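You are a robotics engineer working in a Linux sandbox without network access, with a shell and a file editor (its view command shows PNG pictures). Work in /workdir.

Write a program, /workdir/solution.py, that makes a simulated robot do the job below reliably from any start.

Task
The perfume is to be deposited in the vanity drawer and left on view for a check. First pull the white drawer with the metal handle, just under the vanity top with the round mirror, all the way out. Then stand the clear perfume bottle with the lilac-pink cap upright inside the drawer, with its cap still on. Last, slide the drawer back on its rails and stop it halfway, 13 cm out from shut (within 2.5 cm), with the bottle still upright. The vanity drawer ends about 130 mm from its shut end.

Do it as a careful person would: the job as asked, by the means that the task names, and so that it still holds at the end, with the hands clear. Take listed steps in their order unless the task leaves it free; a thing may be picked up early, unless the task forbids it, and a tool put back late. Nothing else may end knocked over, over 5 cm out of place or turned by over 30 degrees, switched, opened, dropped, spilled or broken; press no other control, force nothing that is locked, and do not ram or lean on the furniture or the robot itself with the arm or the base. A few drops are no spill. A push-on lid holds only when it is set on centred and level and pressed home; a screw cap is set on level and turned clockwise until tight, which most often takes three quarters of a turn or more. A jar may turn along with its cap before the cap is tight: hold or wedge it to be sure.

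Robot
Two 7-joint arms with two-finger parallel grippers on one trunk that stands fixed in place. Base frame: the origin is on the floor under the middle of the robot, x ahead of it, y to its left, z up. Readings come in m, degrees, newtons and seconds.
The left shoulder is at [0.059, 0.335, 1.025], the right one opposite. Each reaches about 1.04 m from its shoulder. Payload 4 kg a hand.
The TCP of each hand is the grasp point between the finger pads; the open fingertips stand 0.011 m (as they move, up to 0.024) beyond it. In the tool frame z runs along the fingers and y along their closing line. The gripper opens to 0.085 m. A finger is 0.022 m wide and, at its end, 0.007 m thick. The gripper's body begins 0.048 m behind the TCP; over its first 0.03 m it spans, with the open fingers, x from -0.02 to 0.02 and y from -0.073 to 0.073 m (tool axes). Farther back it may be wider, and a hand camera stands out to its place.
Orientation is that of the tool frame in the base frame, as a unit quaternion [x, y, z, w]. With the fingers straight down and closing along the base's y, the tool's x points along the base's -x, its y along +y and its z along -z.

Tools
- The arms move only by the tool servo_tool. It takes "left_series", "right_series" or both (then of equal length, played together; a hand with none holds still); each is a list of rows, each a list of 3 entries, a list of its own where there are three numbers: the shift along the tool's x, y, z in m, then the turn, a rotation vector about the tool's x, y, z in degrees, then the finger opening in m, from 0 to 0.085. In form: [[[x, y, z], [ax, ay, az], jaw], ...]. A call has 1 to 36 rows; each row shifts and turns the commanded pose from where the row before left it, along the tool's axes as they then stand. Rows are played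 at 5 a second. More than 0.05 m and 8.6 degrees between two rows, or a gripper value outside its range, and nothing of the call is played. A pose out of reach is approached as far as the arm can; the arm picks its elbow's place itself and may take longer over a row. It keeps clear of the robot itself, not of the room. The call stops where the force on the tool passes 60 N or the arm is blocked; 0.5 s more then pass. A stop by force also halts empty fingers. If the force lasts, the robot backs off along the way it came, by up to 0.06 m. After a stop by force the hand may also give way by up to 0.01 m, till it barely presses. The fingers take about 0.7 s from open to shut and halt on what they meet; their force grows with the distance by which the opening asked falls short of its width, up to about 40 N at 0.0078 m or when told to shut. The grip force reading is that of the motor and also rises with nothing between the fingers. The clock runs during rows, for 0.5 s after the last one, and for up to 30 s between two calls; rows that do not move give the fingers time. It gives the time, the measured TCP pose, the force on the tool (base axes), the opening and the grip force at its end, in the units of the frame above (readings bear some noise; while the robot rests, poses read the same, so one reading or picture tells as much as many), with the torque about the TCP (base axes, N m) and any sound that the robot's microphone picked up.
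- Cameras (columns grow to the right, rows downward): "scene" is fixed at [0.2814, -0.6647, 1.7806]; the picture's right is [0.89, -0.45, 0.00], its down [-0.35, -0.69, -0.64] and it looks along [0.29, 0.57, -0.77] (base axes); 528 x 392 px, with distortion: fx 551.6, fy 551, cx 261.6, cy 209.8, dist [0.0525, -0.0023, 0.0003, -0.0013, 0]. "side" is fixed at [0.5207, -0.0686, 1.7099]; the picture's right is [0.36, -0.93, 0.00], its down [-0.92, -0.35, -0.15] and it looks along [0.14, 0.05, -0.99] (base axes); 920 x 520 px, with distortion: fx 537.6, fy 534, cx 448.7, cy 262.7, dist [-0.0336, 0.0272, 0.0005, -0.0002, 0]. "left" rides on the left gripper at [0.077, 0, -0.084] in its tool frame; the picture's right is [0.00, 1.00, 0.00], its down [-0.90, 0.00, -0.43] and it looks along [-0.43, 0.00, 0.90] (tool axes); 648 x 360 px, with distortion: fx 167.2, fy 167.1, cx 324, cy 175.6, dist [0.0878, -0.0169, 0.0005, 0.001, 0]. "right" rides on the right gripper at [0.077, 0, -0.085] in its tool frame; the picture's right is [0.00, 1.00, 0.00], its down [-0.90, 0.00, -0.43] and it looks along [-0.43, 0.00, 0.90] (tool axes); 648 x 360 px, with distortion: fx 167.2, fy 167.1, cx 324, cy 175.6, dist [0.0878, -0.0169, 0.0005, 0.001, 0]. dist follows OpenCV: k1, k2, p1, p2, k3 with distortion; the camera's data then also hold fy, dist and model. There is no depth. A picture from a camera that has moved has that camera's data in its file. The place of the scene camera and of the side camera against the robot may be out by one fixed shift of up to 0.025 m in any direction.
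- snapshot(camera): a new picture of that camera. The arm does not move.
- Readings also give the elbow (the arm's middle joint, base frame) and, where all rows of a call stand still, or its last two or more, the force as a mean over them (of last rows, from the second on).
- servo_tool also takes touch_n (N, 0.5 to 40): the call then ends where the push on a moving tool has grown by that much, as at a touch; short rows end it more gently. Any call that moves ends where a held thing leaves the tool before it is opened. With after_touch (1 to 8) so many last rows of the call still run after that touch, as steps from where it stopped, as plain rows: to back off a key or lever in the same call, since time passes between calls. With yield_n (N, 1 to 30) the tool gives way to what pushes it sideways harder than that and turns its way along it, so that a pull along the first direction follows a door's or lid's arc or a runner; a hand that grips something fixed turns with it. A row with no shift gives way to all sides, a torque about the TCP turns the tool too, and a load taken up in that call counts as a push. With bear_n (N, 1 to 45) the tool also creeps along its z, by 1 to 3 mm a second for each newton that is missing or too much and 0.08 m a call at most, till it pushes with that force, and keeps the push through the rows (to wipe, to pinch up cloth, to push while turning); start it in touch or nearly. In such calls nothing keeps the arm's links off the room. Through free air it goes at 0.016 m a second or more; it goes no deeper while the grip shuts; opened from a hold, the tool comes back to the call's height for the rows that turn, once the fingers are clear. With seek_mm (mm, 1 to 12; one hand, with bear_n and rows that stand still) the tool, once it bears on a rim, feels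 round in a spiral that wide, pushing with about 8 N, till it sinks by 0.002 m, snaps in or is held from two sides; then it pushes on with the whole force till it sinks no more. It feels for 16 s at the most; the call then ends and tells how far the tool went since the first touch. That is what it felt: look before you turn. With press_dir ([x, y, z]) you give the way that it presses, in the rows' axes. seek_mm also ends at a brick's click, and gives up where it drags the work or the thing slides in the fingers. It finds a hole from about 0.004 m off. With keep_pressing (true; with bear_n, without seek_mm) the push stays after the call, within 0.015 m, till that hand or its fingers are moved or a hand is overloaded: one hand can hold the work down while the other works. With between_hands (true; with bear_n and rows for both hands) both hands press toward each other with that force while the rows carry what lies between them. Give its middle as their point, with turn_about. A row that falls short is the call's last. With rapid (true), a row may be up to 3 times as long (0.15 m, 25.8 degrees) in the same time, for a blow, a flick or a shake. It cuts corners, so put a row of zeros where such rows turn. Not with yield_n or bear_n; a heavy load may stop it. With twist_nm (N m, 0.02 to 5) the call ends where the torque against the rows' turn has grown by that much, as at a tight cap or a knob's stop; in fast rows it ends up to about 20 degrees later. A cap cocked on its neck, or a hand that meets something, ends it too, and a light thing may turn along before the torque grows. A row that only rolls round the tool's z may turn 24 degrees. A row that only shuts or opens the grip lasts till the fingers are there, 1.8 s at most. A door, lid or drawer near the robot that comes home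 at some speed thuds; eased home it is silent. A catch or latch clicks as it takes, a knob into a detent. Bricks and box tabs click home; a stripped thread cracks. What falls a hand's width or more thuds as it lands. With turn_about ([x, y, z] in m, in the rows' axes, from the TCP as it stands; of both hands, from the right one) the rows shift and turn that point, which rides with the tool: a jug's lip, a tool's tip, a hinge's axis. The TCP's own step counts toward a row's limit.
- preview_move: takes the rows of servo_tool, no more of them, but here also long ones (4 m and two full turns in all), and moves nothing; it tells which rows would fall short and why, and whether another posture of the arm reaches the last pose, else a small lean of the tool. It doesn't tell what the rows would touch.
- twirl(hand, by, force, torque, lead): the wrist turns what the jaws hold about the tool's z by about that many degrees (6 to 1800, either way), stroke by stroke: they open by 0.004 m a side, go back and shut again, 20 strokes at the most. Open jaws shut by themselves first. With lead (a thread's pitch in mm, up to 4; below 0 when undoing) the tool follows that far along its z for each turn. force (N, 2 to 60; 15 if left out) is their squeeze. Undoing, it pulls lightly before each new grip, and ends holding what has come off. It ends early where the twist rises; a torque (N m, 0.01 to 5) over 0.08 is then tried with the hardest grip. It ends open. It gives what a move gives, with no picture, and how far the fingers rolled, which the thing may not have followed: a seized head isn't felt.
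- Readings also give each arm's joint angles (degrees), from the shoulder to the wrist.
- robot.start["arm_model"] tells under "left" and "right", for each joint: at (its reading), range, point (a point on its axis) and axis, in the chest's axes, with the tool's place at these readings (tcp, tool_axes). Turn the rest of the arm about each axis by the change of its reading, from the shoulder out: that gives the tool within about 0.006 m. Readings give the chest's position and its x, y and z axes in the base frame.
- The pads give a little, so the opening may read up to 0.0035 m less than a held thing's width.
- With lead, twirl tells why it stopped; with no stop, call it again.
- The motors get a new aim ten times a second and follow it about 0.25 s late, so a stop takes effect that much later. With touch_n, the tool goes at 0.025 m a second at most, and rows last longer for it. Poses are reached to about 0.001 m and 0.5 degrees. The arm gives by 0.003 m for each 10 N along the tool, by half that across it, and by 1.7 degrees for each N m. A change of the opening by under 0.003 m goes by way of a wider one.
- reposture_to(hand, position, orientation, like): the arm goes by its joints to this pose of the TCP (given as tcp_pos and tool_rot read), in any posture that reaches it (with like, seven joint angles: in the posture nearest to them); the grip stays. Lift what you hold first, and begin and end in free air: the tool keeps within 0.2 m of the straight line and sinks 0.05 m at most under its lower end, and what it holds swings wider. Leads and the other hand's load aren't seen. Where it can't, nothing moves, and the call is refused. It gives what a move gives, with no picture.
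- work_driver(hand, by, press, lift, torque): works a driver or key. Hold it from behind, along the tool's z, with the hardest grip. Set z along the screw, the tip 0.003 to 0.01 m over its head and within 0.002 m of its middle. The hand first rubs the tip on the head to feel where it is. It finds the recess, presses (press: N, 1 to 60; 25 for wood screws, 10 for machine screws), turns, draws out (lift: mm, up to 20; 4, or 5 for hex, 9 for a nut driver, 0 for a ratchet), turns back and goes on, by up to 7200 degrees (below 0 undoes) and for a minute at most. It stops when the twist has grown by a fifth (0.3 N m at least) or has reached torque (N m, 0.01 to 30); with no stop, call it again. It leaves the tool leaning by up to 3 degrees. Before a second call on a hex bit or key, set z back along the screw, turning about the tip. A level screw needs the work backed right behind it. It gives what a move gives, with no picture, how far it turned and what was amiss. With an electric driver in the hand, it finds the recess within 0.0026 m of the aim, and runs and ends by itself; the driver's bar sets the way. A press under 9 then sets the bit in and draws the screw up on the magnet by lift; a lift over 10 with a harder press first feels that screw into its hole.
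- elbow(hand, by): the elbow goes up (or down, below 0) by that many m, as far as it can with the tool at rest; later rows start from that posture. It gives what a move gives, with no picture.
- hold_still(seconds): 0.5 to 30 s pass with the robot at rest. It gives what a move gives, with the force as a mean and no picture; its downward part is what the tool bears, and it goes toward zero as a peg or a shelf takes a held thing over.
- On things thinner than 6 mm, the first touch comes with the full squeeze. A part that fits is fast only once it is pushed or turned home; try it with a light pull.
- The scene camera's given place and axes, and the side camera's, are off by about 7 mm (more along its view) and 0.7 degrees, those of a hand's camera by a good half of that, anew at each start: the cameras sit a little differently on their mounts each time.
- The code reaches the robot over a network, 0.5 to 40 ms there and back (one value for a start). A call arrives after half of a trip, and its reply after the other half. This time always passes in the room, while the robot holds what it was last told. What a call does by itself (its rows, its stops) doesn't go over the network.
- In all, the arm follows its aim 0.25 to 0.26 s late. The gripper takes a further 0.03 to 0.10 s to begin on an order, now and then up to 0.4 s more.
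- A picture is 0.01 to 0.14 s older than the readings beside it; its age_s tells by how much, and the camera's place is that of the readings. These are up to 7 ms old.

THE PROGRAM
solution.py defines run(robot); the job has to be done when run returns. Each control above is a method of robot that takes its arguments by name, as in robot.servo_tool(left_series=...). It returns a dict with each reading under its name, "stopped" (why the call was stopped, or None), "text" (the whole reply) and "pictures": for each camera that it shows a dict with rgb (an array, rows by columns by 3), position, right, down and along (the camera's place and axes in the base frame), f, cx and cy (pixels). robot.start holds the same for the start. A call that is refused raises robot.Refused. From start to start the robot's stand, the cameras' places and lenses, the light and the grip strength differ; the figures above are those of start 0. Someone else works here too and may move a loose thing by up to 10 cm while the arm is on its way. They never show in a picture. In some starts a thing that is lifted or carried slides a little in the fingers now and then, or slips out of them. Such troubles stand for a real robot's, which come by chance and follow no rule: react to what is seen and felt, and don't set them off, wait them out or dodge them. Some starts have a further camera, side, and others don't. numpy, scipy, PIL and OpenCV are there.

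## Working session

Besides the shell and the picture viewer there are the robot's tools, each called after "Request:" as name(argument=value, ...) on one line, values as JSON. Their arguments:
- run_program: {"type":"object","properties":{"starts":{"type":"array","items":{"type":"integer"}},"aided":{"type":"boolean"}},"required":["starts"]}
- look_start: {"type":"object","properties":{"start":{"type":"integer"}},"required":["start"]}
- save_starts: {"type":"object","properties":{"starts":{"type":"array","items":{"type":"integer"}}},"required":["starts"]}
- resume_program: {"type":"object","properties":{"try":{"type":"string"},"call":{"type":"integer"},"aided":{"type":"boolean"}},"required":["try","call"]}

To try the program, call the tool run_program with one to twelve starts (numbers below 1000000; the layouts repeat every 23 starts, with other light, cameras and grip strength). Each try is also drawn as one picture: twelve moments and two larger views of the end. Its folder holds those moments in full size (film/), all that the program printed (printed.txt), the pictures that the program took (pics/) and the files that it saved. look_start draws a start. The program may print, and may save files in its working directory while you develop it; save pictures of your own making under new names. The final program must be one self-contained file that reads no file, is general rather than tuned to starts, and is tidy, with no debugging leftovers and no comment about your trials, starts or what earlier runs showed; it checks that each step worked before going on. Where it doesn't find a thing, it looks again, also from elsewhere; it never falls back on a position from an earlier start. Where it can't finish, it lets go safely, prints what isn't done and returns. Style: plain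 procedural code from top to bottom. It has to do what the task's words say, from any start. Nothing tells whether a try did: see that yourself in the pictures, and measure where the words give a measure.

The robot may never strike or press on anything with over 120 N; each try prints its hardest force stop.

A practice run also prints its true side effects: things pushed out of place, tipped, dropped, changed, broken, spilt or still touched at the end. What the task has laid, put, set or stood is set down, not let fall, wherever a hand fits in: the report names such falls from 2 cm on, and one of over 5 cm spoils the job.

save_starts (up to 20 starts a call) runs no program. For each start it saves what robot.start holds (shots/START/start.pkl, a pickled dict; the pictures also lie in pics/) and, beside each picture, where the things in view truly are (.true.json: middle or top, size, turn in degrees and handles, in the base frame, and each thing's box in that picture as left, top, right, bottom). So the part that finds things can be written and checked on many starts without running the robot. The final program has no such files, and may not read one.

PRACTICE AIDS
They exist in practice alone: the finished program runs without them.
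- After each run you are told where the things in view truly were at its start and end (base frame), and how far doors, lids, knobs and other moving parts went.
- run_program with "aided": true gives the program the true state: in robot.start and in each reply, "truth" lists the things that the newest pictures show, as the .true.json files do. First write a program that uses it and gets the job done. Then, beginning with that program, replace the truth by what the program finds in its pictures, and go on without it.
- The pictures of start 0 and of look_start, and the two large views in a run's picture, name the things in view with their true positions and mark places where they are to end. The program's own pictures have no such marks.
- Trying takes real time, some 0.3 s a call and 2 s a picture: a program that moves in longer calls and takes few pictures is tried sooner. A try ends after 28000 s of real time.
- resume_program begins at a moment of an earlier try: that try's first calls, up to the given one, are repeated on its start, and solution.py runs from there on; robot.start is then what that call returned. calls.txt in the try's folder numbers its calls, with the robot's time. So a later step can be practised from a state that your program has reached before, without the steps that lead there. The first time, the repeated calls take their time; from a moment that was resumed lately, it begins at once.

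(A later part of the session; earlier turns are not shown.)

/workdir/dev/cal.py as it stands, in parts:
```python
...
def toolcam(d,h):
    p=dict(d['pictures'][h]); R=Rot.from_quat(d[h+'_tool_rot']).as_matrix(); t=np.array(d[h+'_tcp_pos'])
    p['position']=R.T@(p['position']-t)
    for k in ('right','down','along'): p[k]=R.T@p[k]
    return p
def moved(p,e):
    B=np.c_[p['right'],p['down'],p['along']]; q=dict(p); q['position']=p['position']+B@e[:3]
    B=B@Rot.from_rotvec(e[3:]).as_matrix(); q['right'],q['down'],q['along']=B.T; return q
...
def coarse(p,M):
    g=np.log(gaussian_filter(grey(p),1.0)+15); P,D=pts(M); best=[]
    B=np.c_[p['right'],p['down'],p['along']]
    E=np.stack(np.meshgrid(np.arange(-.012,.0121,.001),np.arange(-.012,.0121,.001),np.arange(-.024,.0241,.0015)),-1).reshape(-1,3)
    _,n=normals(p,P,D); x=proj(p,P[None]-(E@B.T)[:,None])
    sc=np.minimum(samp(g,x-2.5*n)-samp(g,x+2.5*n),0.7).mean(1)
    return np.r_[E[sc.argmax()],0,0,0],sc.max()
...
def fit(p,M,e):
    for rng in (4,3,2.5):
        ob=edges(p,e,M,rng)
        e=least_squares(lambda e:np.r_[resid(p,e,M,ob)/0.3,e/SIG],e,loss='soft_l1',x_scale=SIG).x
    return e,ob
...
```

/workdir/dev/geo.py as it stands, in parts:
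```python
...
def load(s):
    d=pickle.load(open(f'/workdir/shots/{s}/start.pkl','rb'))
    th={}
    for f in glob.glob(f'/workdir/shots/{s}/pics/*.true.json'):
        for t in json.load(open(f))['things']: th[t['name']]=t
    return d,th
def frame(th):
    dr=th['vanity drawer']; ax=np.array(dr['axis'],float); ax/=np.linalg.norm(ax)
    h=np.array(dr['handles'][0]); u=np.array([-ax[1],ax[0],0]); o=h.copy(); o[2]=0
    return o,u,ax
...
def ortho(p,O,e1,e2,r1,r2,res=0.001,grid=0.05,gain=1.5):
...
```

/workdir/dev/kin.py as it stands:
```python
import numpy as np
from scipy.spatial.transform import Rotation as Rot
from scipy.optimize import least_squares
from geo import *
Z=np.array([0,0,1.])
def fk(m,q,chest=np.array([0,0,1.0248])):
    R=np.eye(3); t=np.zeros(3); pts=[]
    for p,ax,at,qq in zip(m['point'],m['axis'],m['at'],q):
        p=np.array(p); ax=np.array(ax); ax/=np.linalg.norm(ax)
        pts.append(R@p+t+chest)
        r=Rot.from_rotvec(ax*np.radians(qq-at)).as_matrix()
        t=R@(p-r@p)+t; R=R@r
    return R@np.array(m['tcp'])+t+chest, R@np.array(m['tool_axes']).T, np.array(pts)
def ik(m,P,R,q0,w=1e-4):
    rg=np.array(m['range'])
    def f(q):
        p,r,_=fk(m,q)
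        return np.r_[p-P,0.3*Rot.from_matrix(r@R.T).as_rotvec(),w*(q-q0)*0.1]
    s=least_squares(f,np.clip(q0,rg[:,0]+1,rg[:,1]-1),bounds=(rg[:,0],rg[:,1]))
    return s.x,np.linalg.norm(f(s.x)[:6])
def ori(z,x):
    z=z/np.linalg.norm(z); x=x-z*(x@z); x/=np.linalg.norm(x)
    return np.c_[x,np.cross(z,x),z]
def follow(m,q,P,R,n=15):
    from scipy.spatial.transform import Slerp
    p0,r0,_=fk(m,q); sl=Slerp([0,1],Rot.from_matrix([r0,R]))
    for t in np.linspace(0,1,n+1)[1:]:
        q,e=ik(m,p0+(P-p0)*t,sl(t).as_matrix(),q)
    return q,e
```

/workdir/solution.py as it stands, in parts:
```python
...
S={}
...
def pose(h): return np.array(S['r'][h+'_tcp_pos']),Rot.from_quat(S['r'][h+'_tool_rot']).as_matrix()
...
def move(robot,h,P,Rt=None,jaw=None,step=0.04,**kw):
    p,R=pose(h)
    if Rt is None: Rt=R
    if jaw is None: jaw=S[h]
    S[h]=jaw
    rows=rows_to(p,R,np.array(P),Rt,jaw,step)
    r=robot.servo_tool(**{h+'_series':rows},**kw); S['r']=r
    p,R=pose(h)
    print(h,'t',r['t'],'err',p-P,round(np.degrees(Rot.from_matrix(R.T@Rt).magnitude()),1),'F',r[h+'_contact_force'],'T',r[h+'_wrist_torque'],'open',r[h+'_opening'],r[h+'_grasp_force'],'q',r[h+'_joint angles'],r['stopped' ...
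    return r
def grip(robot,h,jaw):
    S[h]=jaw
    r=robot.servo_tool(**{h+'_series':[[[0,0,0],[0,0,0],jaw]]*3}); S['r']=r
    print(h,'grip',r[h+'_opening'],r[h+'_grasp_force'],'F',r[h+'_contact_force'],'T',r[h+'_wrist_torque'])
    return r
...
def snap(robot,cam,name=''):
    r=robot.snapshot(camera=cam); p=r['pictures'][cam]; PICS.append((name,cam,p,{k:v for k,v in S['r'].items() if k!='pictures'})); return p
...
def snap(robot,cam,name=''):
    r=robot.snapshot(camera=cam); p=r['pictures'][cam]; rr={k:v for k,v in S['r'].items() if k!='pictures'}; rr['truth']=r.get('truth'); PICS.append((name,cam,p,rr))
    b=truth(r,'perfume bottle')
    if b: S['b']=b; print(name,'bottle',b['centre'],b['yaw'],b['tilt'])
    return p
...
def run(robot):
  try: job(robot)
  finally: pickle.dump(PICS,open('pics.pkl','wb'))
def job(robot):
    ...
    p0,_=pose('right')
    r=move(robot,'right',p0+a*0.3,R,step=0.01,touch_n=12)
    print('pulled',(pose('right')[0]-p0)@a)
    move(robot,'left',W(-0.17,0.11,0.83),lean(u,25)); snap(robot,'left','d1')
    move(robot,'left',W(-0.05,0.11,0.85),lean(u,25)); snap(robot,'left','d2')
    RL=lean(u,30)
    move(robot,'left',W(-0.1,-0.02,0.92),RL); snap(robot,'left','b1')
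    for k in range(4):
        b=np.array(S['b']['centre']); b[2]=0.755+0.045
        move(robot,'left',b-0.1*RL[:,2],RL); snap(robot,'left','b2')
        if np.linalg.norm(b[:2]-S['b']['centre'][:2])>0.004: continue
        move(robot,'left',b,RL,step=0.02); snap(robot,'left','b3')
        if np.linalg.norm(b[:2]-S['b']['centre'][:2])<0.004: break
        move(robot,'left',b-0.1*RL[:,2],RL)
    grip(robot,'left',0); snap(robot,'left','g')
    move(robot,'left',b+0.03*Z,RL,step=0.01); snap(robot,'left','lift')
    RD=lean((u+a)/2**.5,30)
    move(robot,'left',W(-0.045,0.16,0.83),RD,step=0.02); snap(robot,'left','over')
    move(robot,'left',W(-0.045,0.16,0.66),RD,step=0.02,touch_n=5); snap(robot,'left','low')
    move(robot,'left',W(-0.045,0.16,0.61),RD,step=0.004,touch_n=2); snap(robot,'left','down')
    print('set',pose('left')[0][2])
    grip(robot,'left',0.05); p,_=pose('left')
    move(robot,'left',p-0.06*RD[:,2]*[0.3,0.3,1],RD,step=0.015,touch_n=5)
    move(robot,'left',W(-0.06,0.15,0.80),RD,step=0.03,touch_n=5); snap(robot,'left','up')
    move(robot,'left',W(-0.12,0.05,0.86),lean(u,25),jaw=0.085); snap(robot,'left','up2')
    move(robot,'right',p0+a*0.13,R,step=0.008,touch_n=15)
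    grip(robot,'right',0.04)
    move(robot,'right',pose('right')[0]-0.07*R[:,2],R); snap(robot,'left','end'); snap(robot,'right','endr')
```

View /workdir/dev/m2.png

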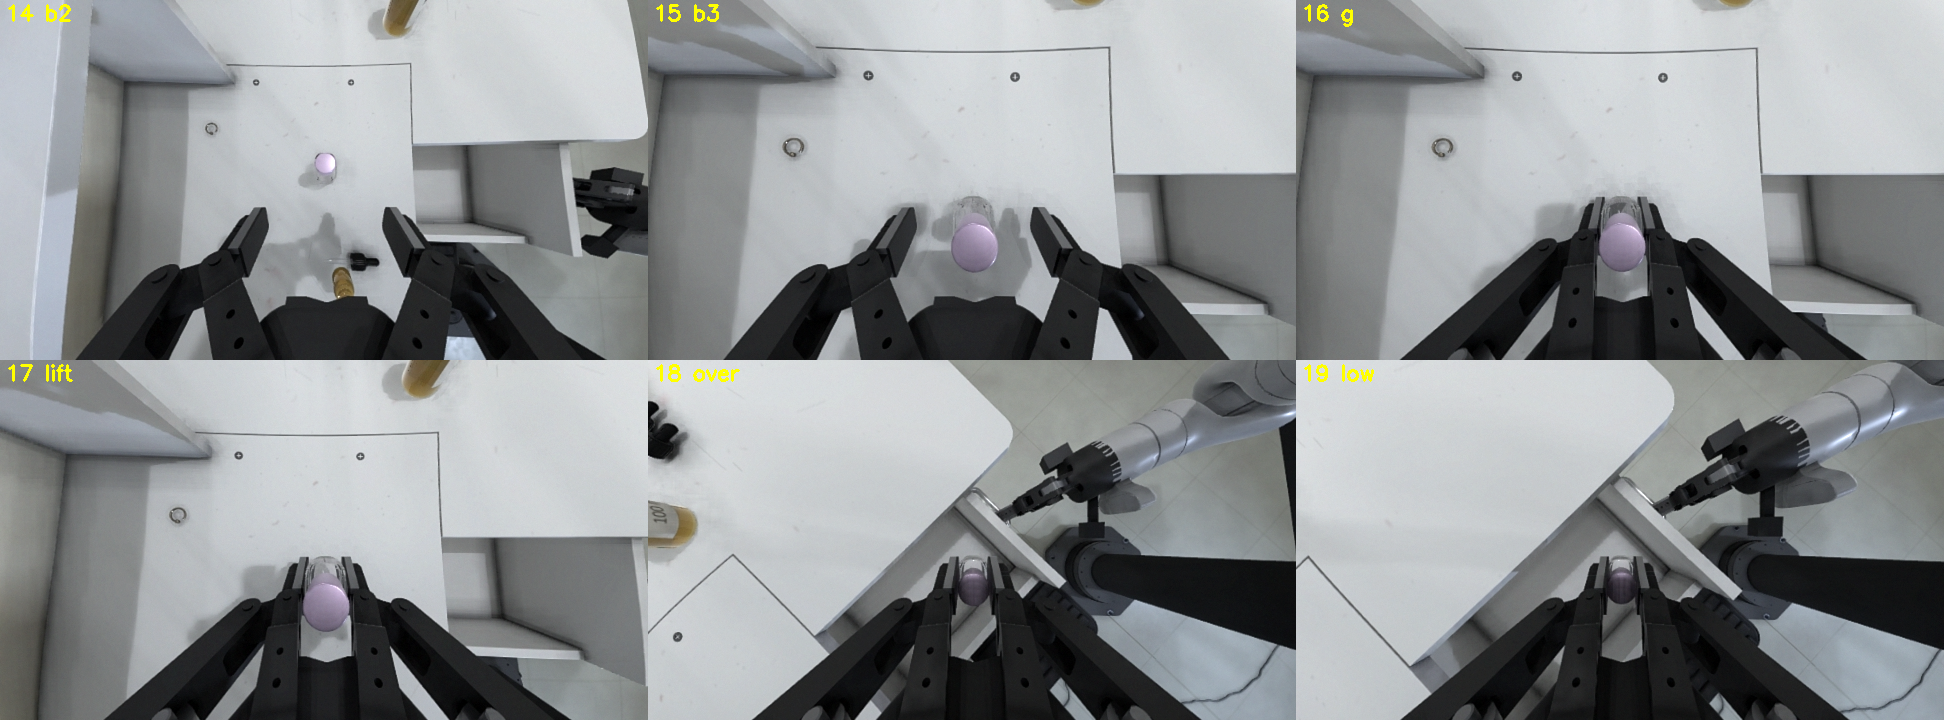

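View /workdir/dev/m1.png

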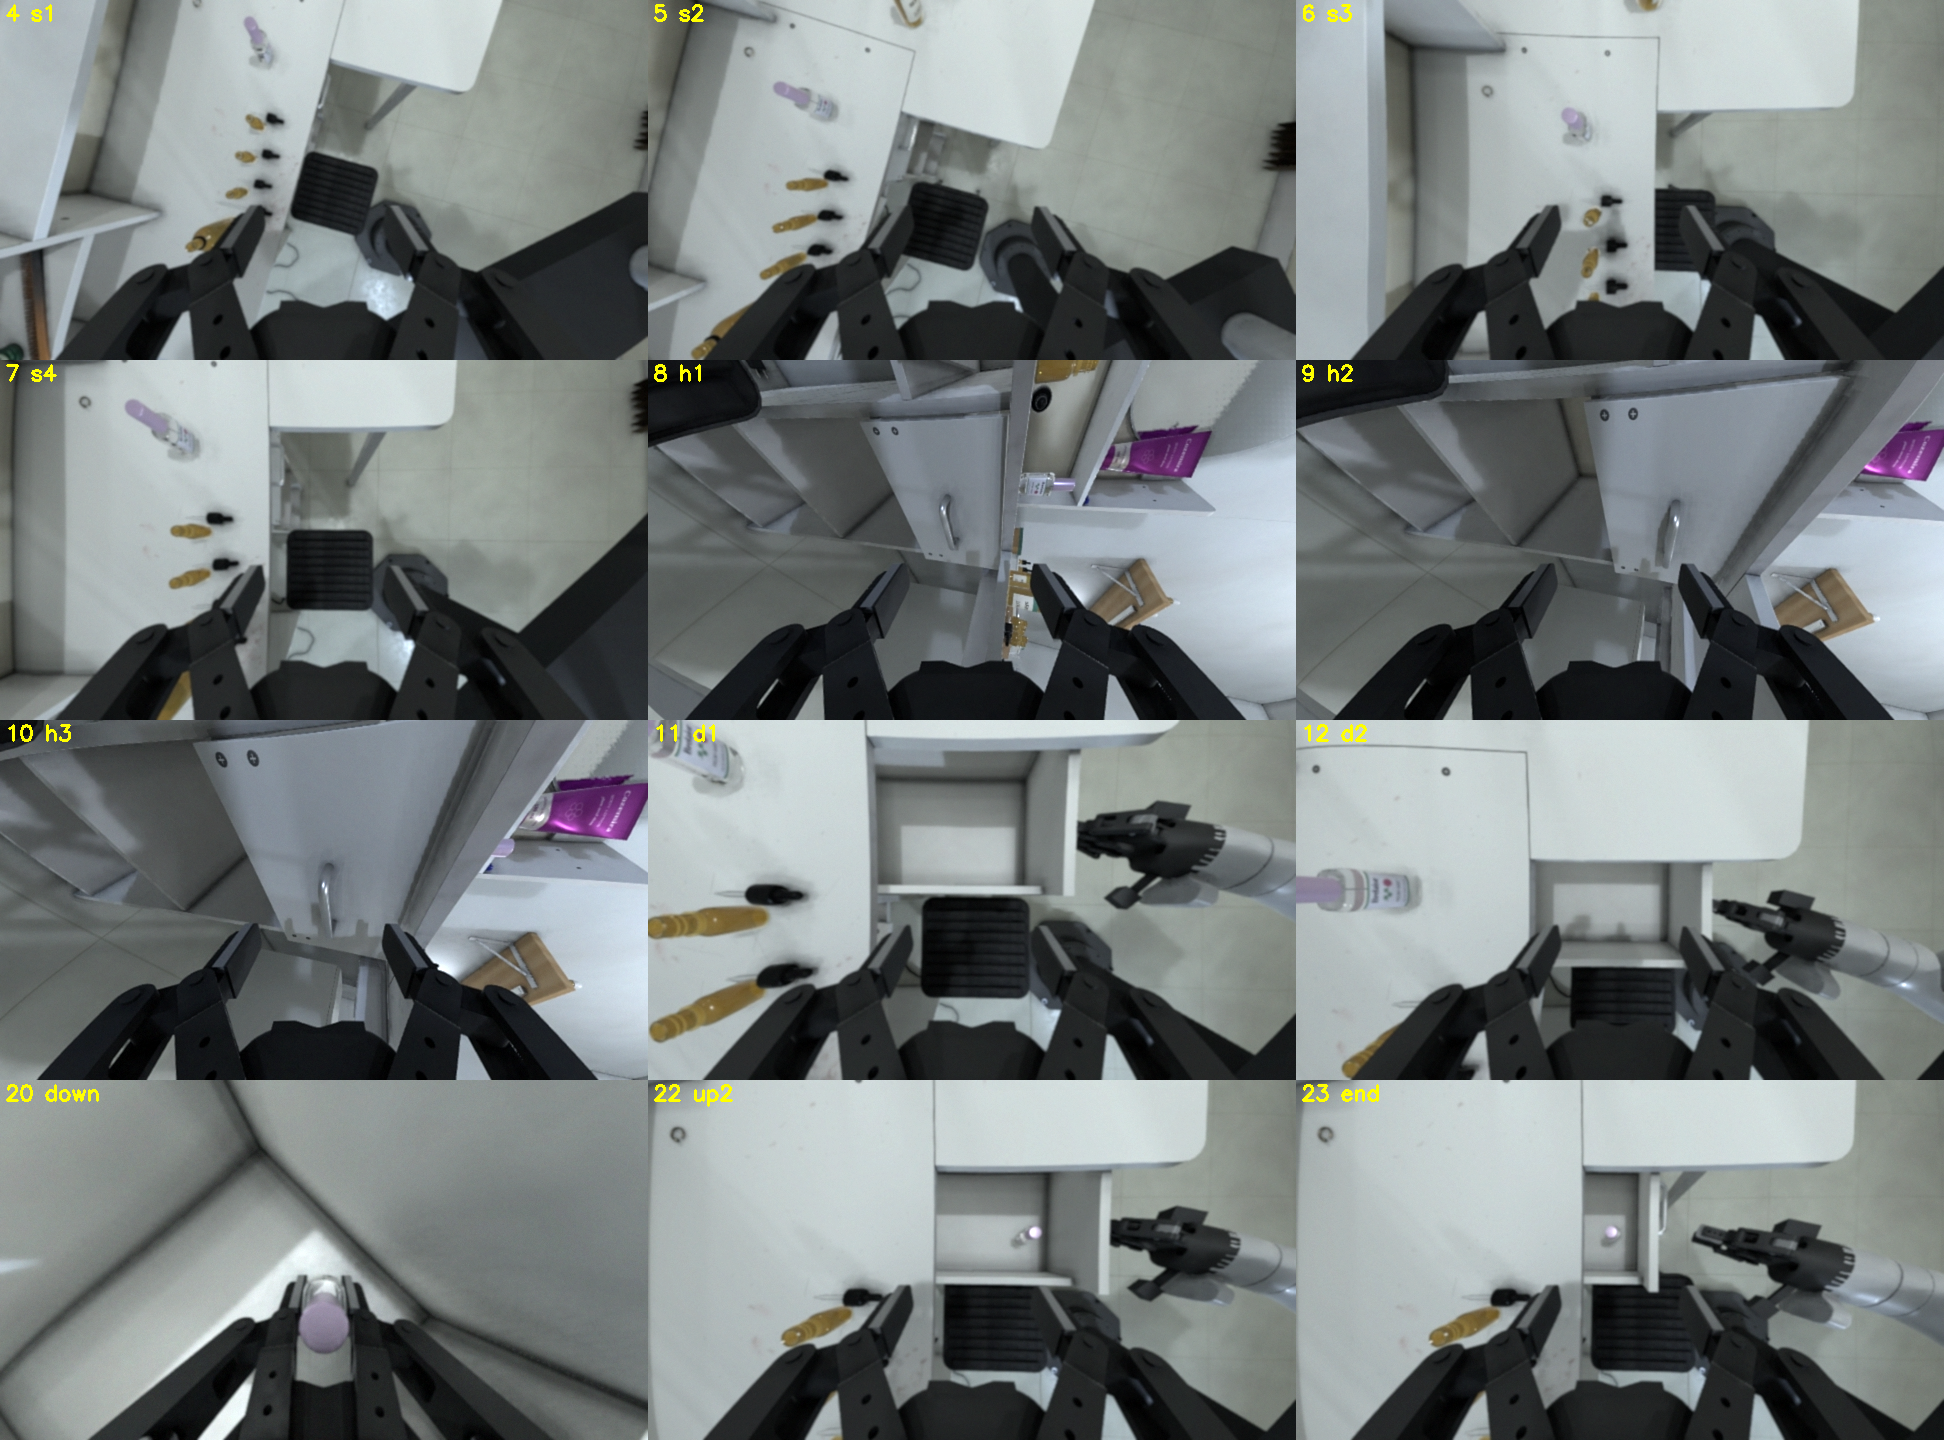

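```bash
cd /workdir/dev; cat > data.py <<'E'
from cal import *
import os
M=np.array([0.0096,0.0425,0.0083,0.0103,0.0378,0.0113,0.0153,-0.0489,0.0078,0.0021])
def runpics(run):
    f=f'/workdir/runs/{run}/calpics.pkl'
    if os.path.exists(f): return pickle.load(open(f,'rb'))
    P=pickle.load(open(f'/workdir/runs/{run}/pics.pkl','rb')); out=[]; E={}
    for h in ('left','right'):
        L=[(p,r) for n,c,p,r in P if c==h and r[h+'_opening']>0.084]
        p=toolcam(dict(L[0][1],pictures={h:L[0][0]}),h); p['rgb']=np.mean([q['rgb'] for q,r in L],0)
        E[h]=fit(p,M,coarse(p,M)[0])[0]; print(run,h,E[h]*1000)
    for n,c,p,r in P: out.append((n,c,moved(p,E[c]) if c in E else p,r))
    pickle.dump(out,open(f,'wb')); return out
def named(run):
    P=runpics(run); s=int(run.split('start')[1]); d,th=load(s%23); o,u,a=frame(th)
    return {(n if n!='start' else c):p for n,c,p,r in P},o,u,a
E
cat > t7.py <<'E'
from data import *
P,o,u,a=named('006_start2')
ims=[ortho(P[n],o+z*Z,u,a,(-0.17,0.05),(-0.05,0.27),res=0.0007,grid=0.02,gain=1.4) for n,z in [('d1',.755),('d2',.755),('d1',.685),('d2',.685),('d1',.735),('b1',.735)]]
A=np.hstack(ims)
ims=[ortho(P[n],o+A_*a,u,-Z,(-0.16,0.15),(-0.77,-0.56),res=0.0007,grid=0.02,gain=1.6) for n,A_ in [('h1',0),('h2',0),('h3',0),('h3',-0.025)]]
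B=np.hstack(ims)
b=o-0.0155*u-0.129*a
ims=[ortho(P[n],b,e,-Z,(-0.04,0.04),(-0.86,-0.74),res=0.0003,grid=0.01,gain=1.4) for n,e in [('d2',u),('s4',u),('h1',u),('s1',a)]]
ims+=[ortho(P[n],b+z*Z,u,a,(-0.04,0.04),(-0.06,0.06),res=0.0003,grid=0.01,gain=1.4) for n,z in [('b3',.84),('b3',.805),('b2',.805)]]
C=np.hstack(ims)
W=max(x.shape[1] for x in (A,B,C))
cv2.imwrite('m1.png',np.vstack([np.pad(x,((0,0),(0,W-x.shape[1]),(0,0))) for x in (A,B,C)]))
for n,c,p,r in runpics('006_start2'):
    if n=='b3': print([t for t in r['truth'] if 'perf' in t['name']])
    if n=='up2': print([t for t in r['truth'] if 'drawer' in t['name']])
E
python3 t7.py
```

```text
006_start2 left [-1.6711 -1.3112  3.1105 -2.7271  3.9743  3.5563]
006_start2 right [-0.1035 -4.1631 -4.1974 -4.2192  2.9652 -2.4509]
[{'name': 'perfume bottle', 'centre': [0.824, 0.202, 0.788], 'size': [0.038, 0.027, 0.066], 'yaw': -45.0, 'tilt': 0, 'foot_top_z': [0.755, 0.821]}, {'name': 'perfume cap', 'centre': [0.824, 0.202, 0.825], 'size': [0.021, 0.021, 0.031], 'yaw': -45.0, 'tilt': 0, 'foot_top_z': [0.81, 0.841]}]
[{'name': 'vanity drawer', 'centre': [0.676, 0.048, 0.626], 'handles': [[0.56, -0.083, 0.655]], 'moves': 'slides', 'axis': [-0.71, -0.71, 0.0], 'now': 0.26, 'shut_open': [0.0, 0.26]}, {'name': 'vanity drawer', 'top': [0.689, 0.065, 0.581], 'size': [0.216, 0.304], 'yaw': -45.0}]
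```

View /workdir/dev/m1.png

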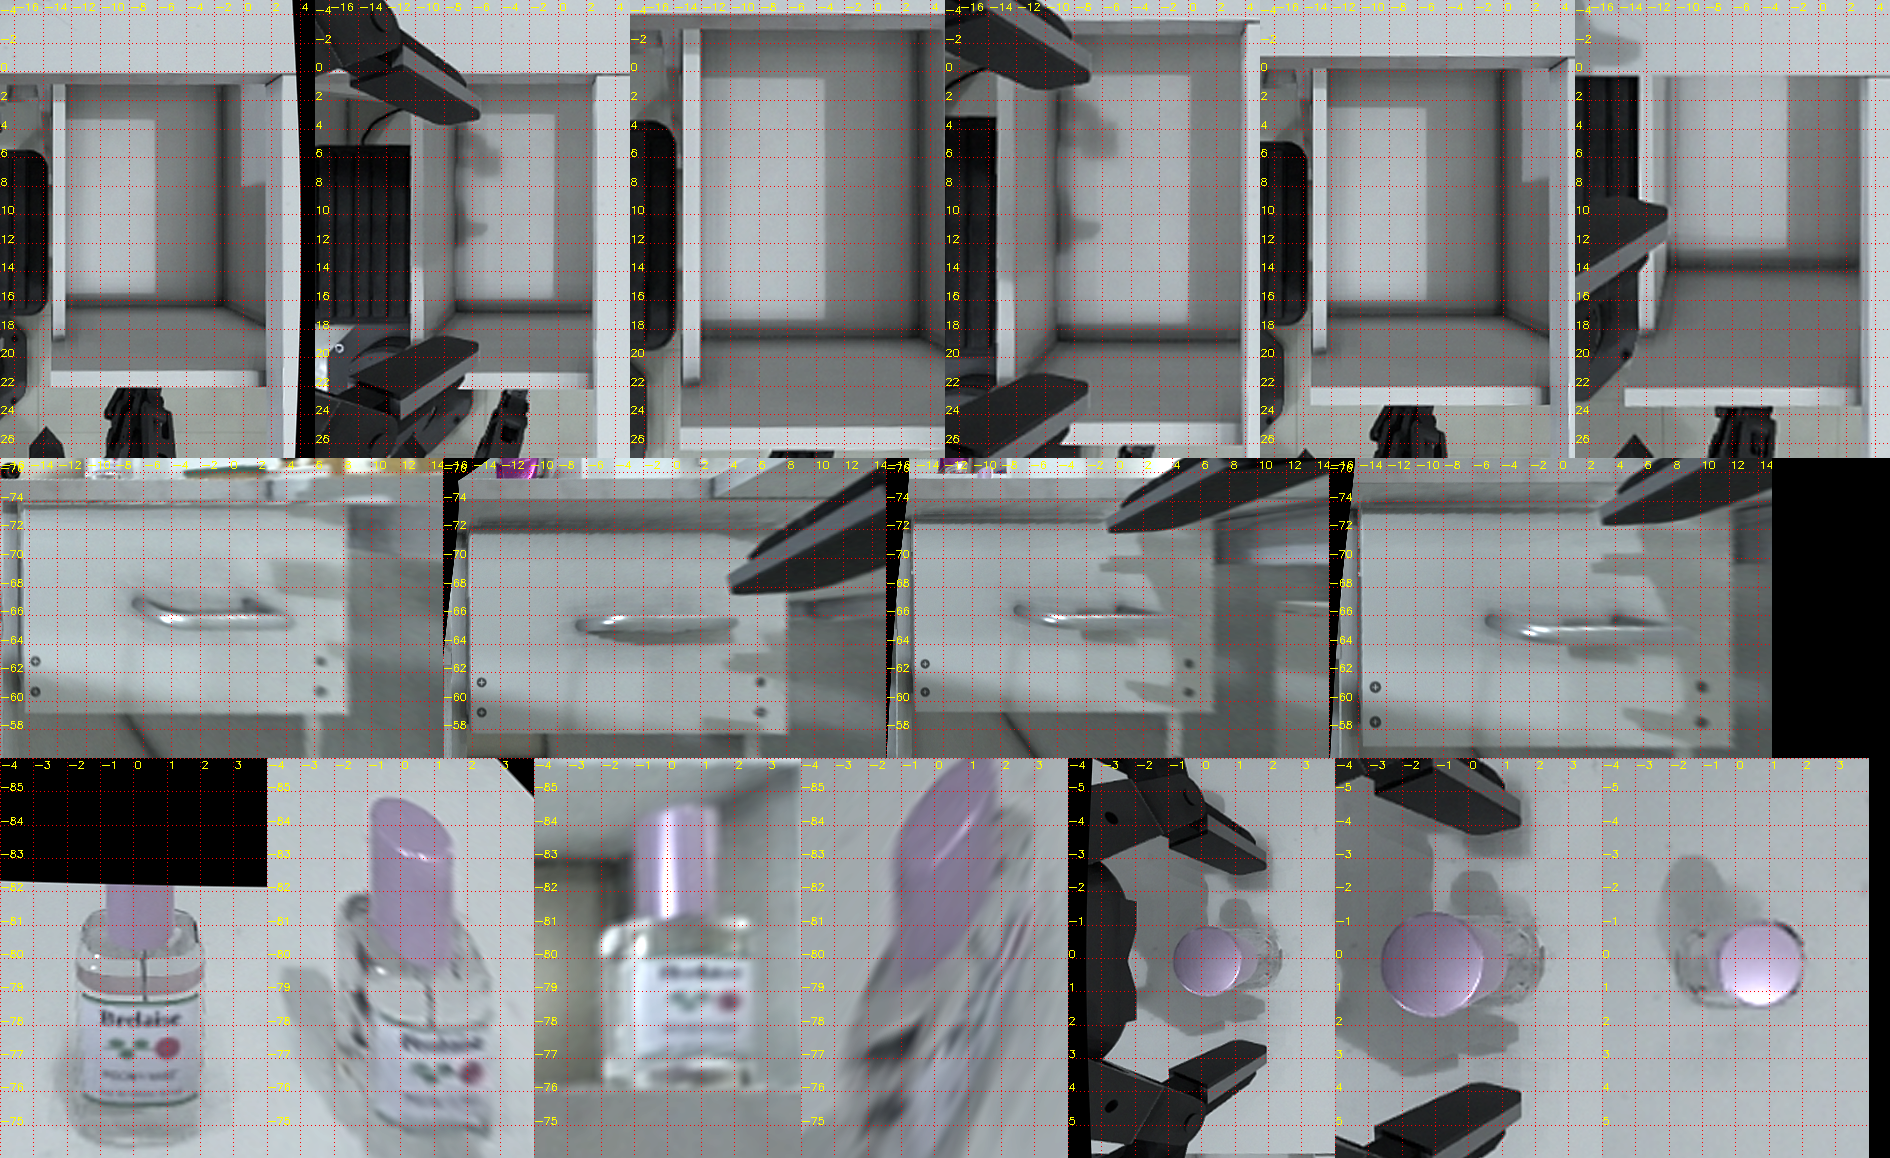

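```bash
cd /workdir/dev; cat > clr.py <<'E'
from kin import *
def prism(a,b,n=6):
    a,b=np.array(a,float),np.array(b,float); P=[]
    for t in np.linspace(0,1,n):
        x0,x1,y,z=a+(b-a)*t
        P+=[(x,s*y,z) for x in np.linspace(x0,x1,3) for s in (-1,0,1)]
    return P
def handpts(w):
    h=w/2; tip=0.024-0.013*(w/0.085)**2; kn=0.0625+0.0105*w/0.085
    P=prism((-.011,.011,h+.008,tip),(-.011,.011,h+.014,tip-.04))+prism((-.014,.014,h+.03,tip-.042),(-.014,.014,kn,-.065+0.01*w/.085),8)
    P+=prism((-.02,.02,.035,-.048),(-.02,.02,.042,-.095))+prism((-.01,.01,kn,-.06),(-.01,.01,kn-.005,-.082),3)
    P+=prism((-.054,-.03,.016,-.082),(-.054,-.03,.016,-.126))
    P+=prism((.06,.086,.014,-.082),(.06,.096,.014,-.103),3)+prism((.06,.096,.014,-.103),(.04,.075,.014,-.12),3)
    P+=prism((.03,.062,.047,-.13),(.03,.062,.047,-.165),3)+prism((.06,.076,.03,-.13),(.06,.076,.03,-.165),3)
    P+=[(.038*np.cos(t),.038*np.sin(t),z) for t in np.arange(0,6.28,.4) for z in np.arange(-.098,-.3,-.015)]
    return np.array(P)
BOX=np.array([[[.026,-1,.735],[1,.305,.755]],[[-1,-1,.735],[1,.002,.755]],[[-.133,-.1,.57],[-.121,.222,.685]],[[-.141,.222,.57],[.121,.235,.735]]])
def clear(P):
    d=np.maximum(BOX[:,0]-P[...,None,:],P[...,None,:]-BOX[:,1])
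    return (np.linalg.norm(np.maximum(d,0),axis=-1)+np.minimum(d.max(-1),0)).min(-2)
def leanR(yaw,t):
    # frame (u,a,z) is left-handed; the hand is symmetric in y so this does not matter
    f=np.array([np.cos(np.radians(yaw)),np.sin(np.radians(yaw)),0]); t=np.radians(t); return ori(f*np.sin(t)-Z*np.cos(t),f)
if __name__=='__main__':
    np.set_printoptions(precision=4,suppress=True)
    print(clear(handpts(.05)@leanR(45,30).T+[-.045,.16,.626]),clear(handpts(.027)@leanR(45,30).T+[-.045,.16,.626]))
    for gh in (0.035,0.045):
      for t in (10,20,25,30,35,40):
        for A in (0.14,0.165,):
          res=[]
          for yaw in list(range(0,91,15))+[135,180]:
            H=handpts(.042)@leanR(yaw,t).T; best=(-1,0)
            for U in np.arange(-.09,0.011,.0025):
                c=min(clear(H+[U,A,.581+gh+dz]).min() for dz in np.arange(0,.15,.015))
                best=max(best,(c,U))
            res.append('%d:%2.0f(%.0f)'%(yaw,best[0]*1e3,best[1]*1e3))
          print(gh,t,A,' '.join(res))
E
python3 clr.py
```

```text
[ 0.0374  0.0596 -0.002   0.0225] [ 0.0374  0.0596 -0.001   0.0287]
0.035 10 0.14 0: 6(-82) 15: 4(-75) 30: 3(-52) 45: 9(-47) 60: 8(-42) 75: 4(-45) 90: 5(-47) 135:16(-55) 180:14(-65)
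0.035 10 0.165 0:-6(-40) 15:-6(-47) 30:-3(-45) 45:-5(-35) 60:-6(-27) 75:-6(-35) 90:-2(-40) 135:-5(-35) 180:-6(-45)
0.035 20 0.14 0: 4(-35) 15: 3(-35) 30: 6(-35) 45:12(-35) 60: 8(-37) 75: 4(-42) 90: 6(-47) 135:13(-65) 180:14(-82)
0.035 20 0.165 0:-6(-25) 15:-6(-25) 30: 2(-32) 45: 9(-32) 60: 3(-32) 75: 1(-40) 90: 3(-45) 135: 9(-62) 180:-6(-62)
0.035 25 0.14 0: 5(-22) 15: 4(-25) 30: 7(-27) 45:14(-30) 60: 8(-35) 75: 4(-40) 90: 6(-47) 135:10(-70) 180: 9(-90)
0.035 25 0.165 0:-6(-12) 15:-5(-15) 30: 5(-25) 45:14(-30) 60: 8(-35) 75: 4(-40) 90: 6(-47) 135:10(-70) 180:-6(-70)
0.035 30 0.14 0: 5(-15) 15: 4(-15) 30: 7(-17) 45:12(-25) 60: 9(-32) 75: 5(-40) 90: 6(-47) 135: 6(-77) 180:-3(-90)
0.035 30 0.165 0:-6(-2) 15:-4(-7) 30: 7(-17) 45:12(-25) 60: 9(-32) 75: 5(-40) 90: 6(-47) 135: 6(-77) 180:-6(-88)
0.035 35 0.14 0: 4(-2) 15: 3(-5) 30: 3(-10) 45: 8(-20) 60: 9(-30) 75: 2(-37) 90:-1(-42) 135: 0(-85) 180:-7(-88)
0.035 35 0.165 0:-6(8) 15:-2(0) 30: 3(-10) 45: 8(-20) 60: 9(-30) 75: 4(-37) 90: 6(-47) 135: 0(-85) 180:-7(-88)
0.035 40 0.14 0: 1(3) 15:-3(0) 30:-0(-7) 45: 6(-17) 60:-5(-15) 75:-8(-25) 90:-8(-35) 135:-5(-90) 180:-10(-17)
0.035 40 0.165 0:-6(10) 15:-3(0) 30:-0(-7) 45: 6(-17) 60: 9(-27) 75: 4(-37) 90: 3(-47) 135:-5(-90) 180:-10(-17)
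0.045 10 0.14 0:14(-75) 15:12(-65) 30: 9(-57) 45: 9(-47) 60: 8(-42) 75: 4(-45) 90: 6(-47) 135:16(-55) 180:14(-65)
0.045 10 0.165 0:-6(-45) 15:-6(-47) 30:-3(-45) 45:-3(-37) 60:-4(-32) 75:-6(-35) 90:-1(-42) 135:-3(-37) 180:-6(-42)
0.045 20 0.14 0: 7(-72) 15: 4(-35) 30: 7(-37) 45:12(-35) 60: 8(-37) 75: 4(-42) 90: 6(-47) 135:13(-65) 180:14(-82)
0.045 20 0.165 0:-6(-22) 15:-6(-25) 30: 2(-32) 45:10(-35) 60: 4(-35) 75: 2(-40) 90: 4(-47) 135:10(-62) 180:-6(-62)
0.045 25 0.14 0: 8(-25) 15: 5(-25) 30: 9(-27) 45:15(-30) 60: 8(-35) 75: 4(-40) 90: 6(-47) 135:12(-70) 180:12(-90)
0.045 25 0.165 0:-6(-12) 15:-5(-15) 30: 5(-25) 45:15(-30) 60: 8(-35) 75: 4(-40) 90: 6(-47) 135:12(-70) 180:-6(-72)
0.045 30 0.14 0: 8(-15) 15: 6(-17) 30: 9(-20) 45:14(-25) 60: 9(-32) 75: 5(-40) 90: 6(-47) 135: 8(-75) 180: 2(-90)
0.045 30 0.165 0:-6(8) 15:-4(-7) 30: 7(-17) 45:14(-25) 60: 9(-32) 75: 5(-40) 90: 6(-47) 135: 8(-75) 180:-6(-80)
0.045 35 0.14 0: 8(-5) 15: 6(-7) 30: 6(-12) 45:10(-20) 60: 9(-30) 75: 4(-37) 90: 3(-45) 135: 3(-82) 180:-9(-62)
0.045 35 0.165 0:-6(8) 15:-2(0) 30: 6(-12) 45:10(-20) 60: 9(-30) 75: 4(-37) 90: 6(-47) 135: 3(-82) 180:-9(-62)
0.045 40 0.14 0: 3(0) 15:-0(-2) 30: 2(-10) 45: 6(-17) 60: 2(-22) 75:-8(-22) 90:-9(-30) 135:-3(-85) 180:-9(-77)
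0.045 40 0.165 0:-6(10) 15:-1(-2) 30: 2(-10) 45: 6(-17) 60: 9(-27) 75: 5(-37) 90: 4(-47) 135:-3(-85) 180:-9(-77)
```

```bash
cd /workdir; python3 - <<'E'
s=open('solution.py').read()
s=s.replace("S={}\n","S={}\nLOG=[]\n_print=print\ndef print(*a): LOG.append(' '.join(str(x) for x in a))\n")
s=s.replace("  finally: pickle.dump","  except Exception as e: _print('EXC',e)\n  finally: open('log.txt','w').write('\\n'.join(LOG)); pickle.dump")
s=s.replace("    r=robot.servo_tool(**{h+'_series':rows},**kw); S['r']=r\n","    for i in range(0,len(rows),36):\n        r=robot.servo_tool(**{h+'_series':rows[i:i+36]},**kw); S['r']=r\n        if r['stopped']: break\n")
s=s.replace("b[2]=0.755+0.045","b[2]=0.755+0.038").replace("W(-0.045,0.16,","W(-0.025,0.165,").replace("grip(robot,'left',0.05)","grip(robot,'left',0.042)")
s=s.replace("    move(robot,'left',W(-0.025,0.165,0.83),RD,step=0.02); snap","    move(robot,'left',W(-0.025,-0.04,0.823),RL,step=0.02); snap(robot,'left','mid')\n    move(robot,'left',W(-0.025,0.1,0.823),RD,step=0.02); snap(robot,'left','mid2')\n    move(robot,'left',W(-0.025,0.165,0.823),RD,step=0.02); snap")
s=s.replace("    move(robot,'left',W(-0.025,0.165,0.66),RD,step=0.02,touch_n=5); snap(robot,'left','low')","    move(robot,'left',W(-0.025,0.165,0.74),RD,step=0.02); snap(robot,'left','low0')\n    move(robot,'left',W(-0.025,0.165,0.66),RD,step=0.02); snap(robot,'left','low')")
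s=s.replace("p-0.06*RD[:,2]*[0.3,0.3,1]","p+0.06*Z").replace("W(-0.06,0.15,0.80)","W(-0.025,0.165,0.80)")
s=s.replace("print(name,'bottle',b['centre'],b['yaw'],b['tilt'])","print(name,'bottle',b['centre'],b['yaw'],b['tilt'],'rel',np.array(b['centre'])-pose('left')[0],S['r']['left_opening'])")
open('solution.py','w').write(s)
E
```

```text
(no output)
```

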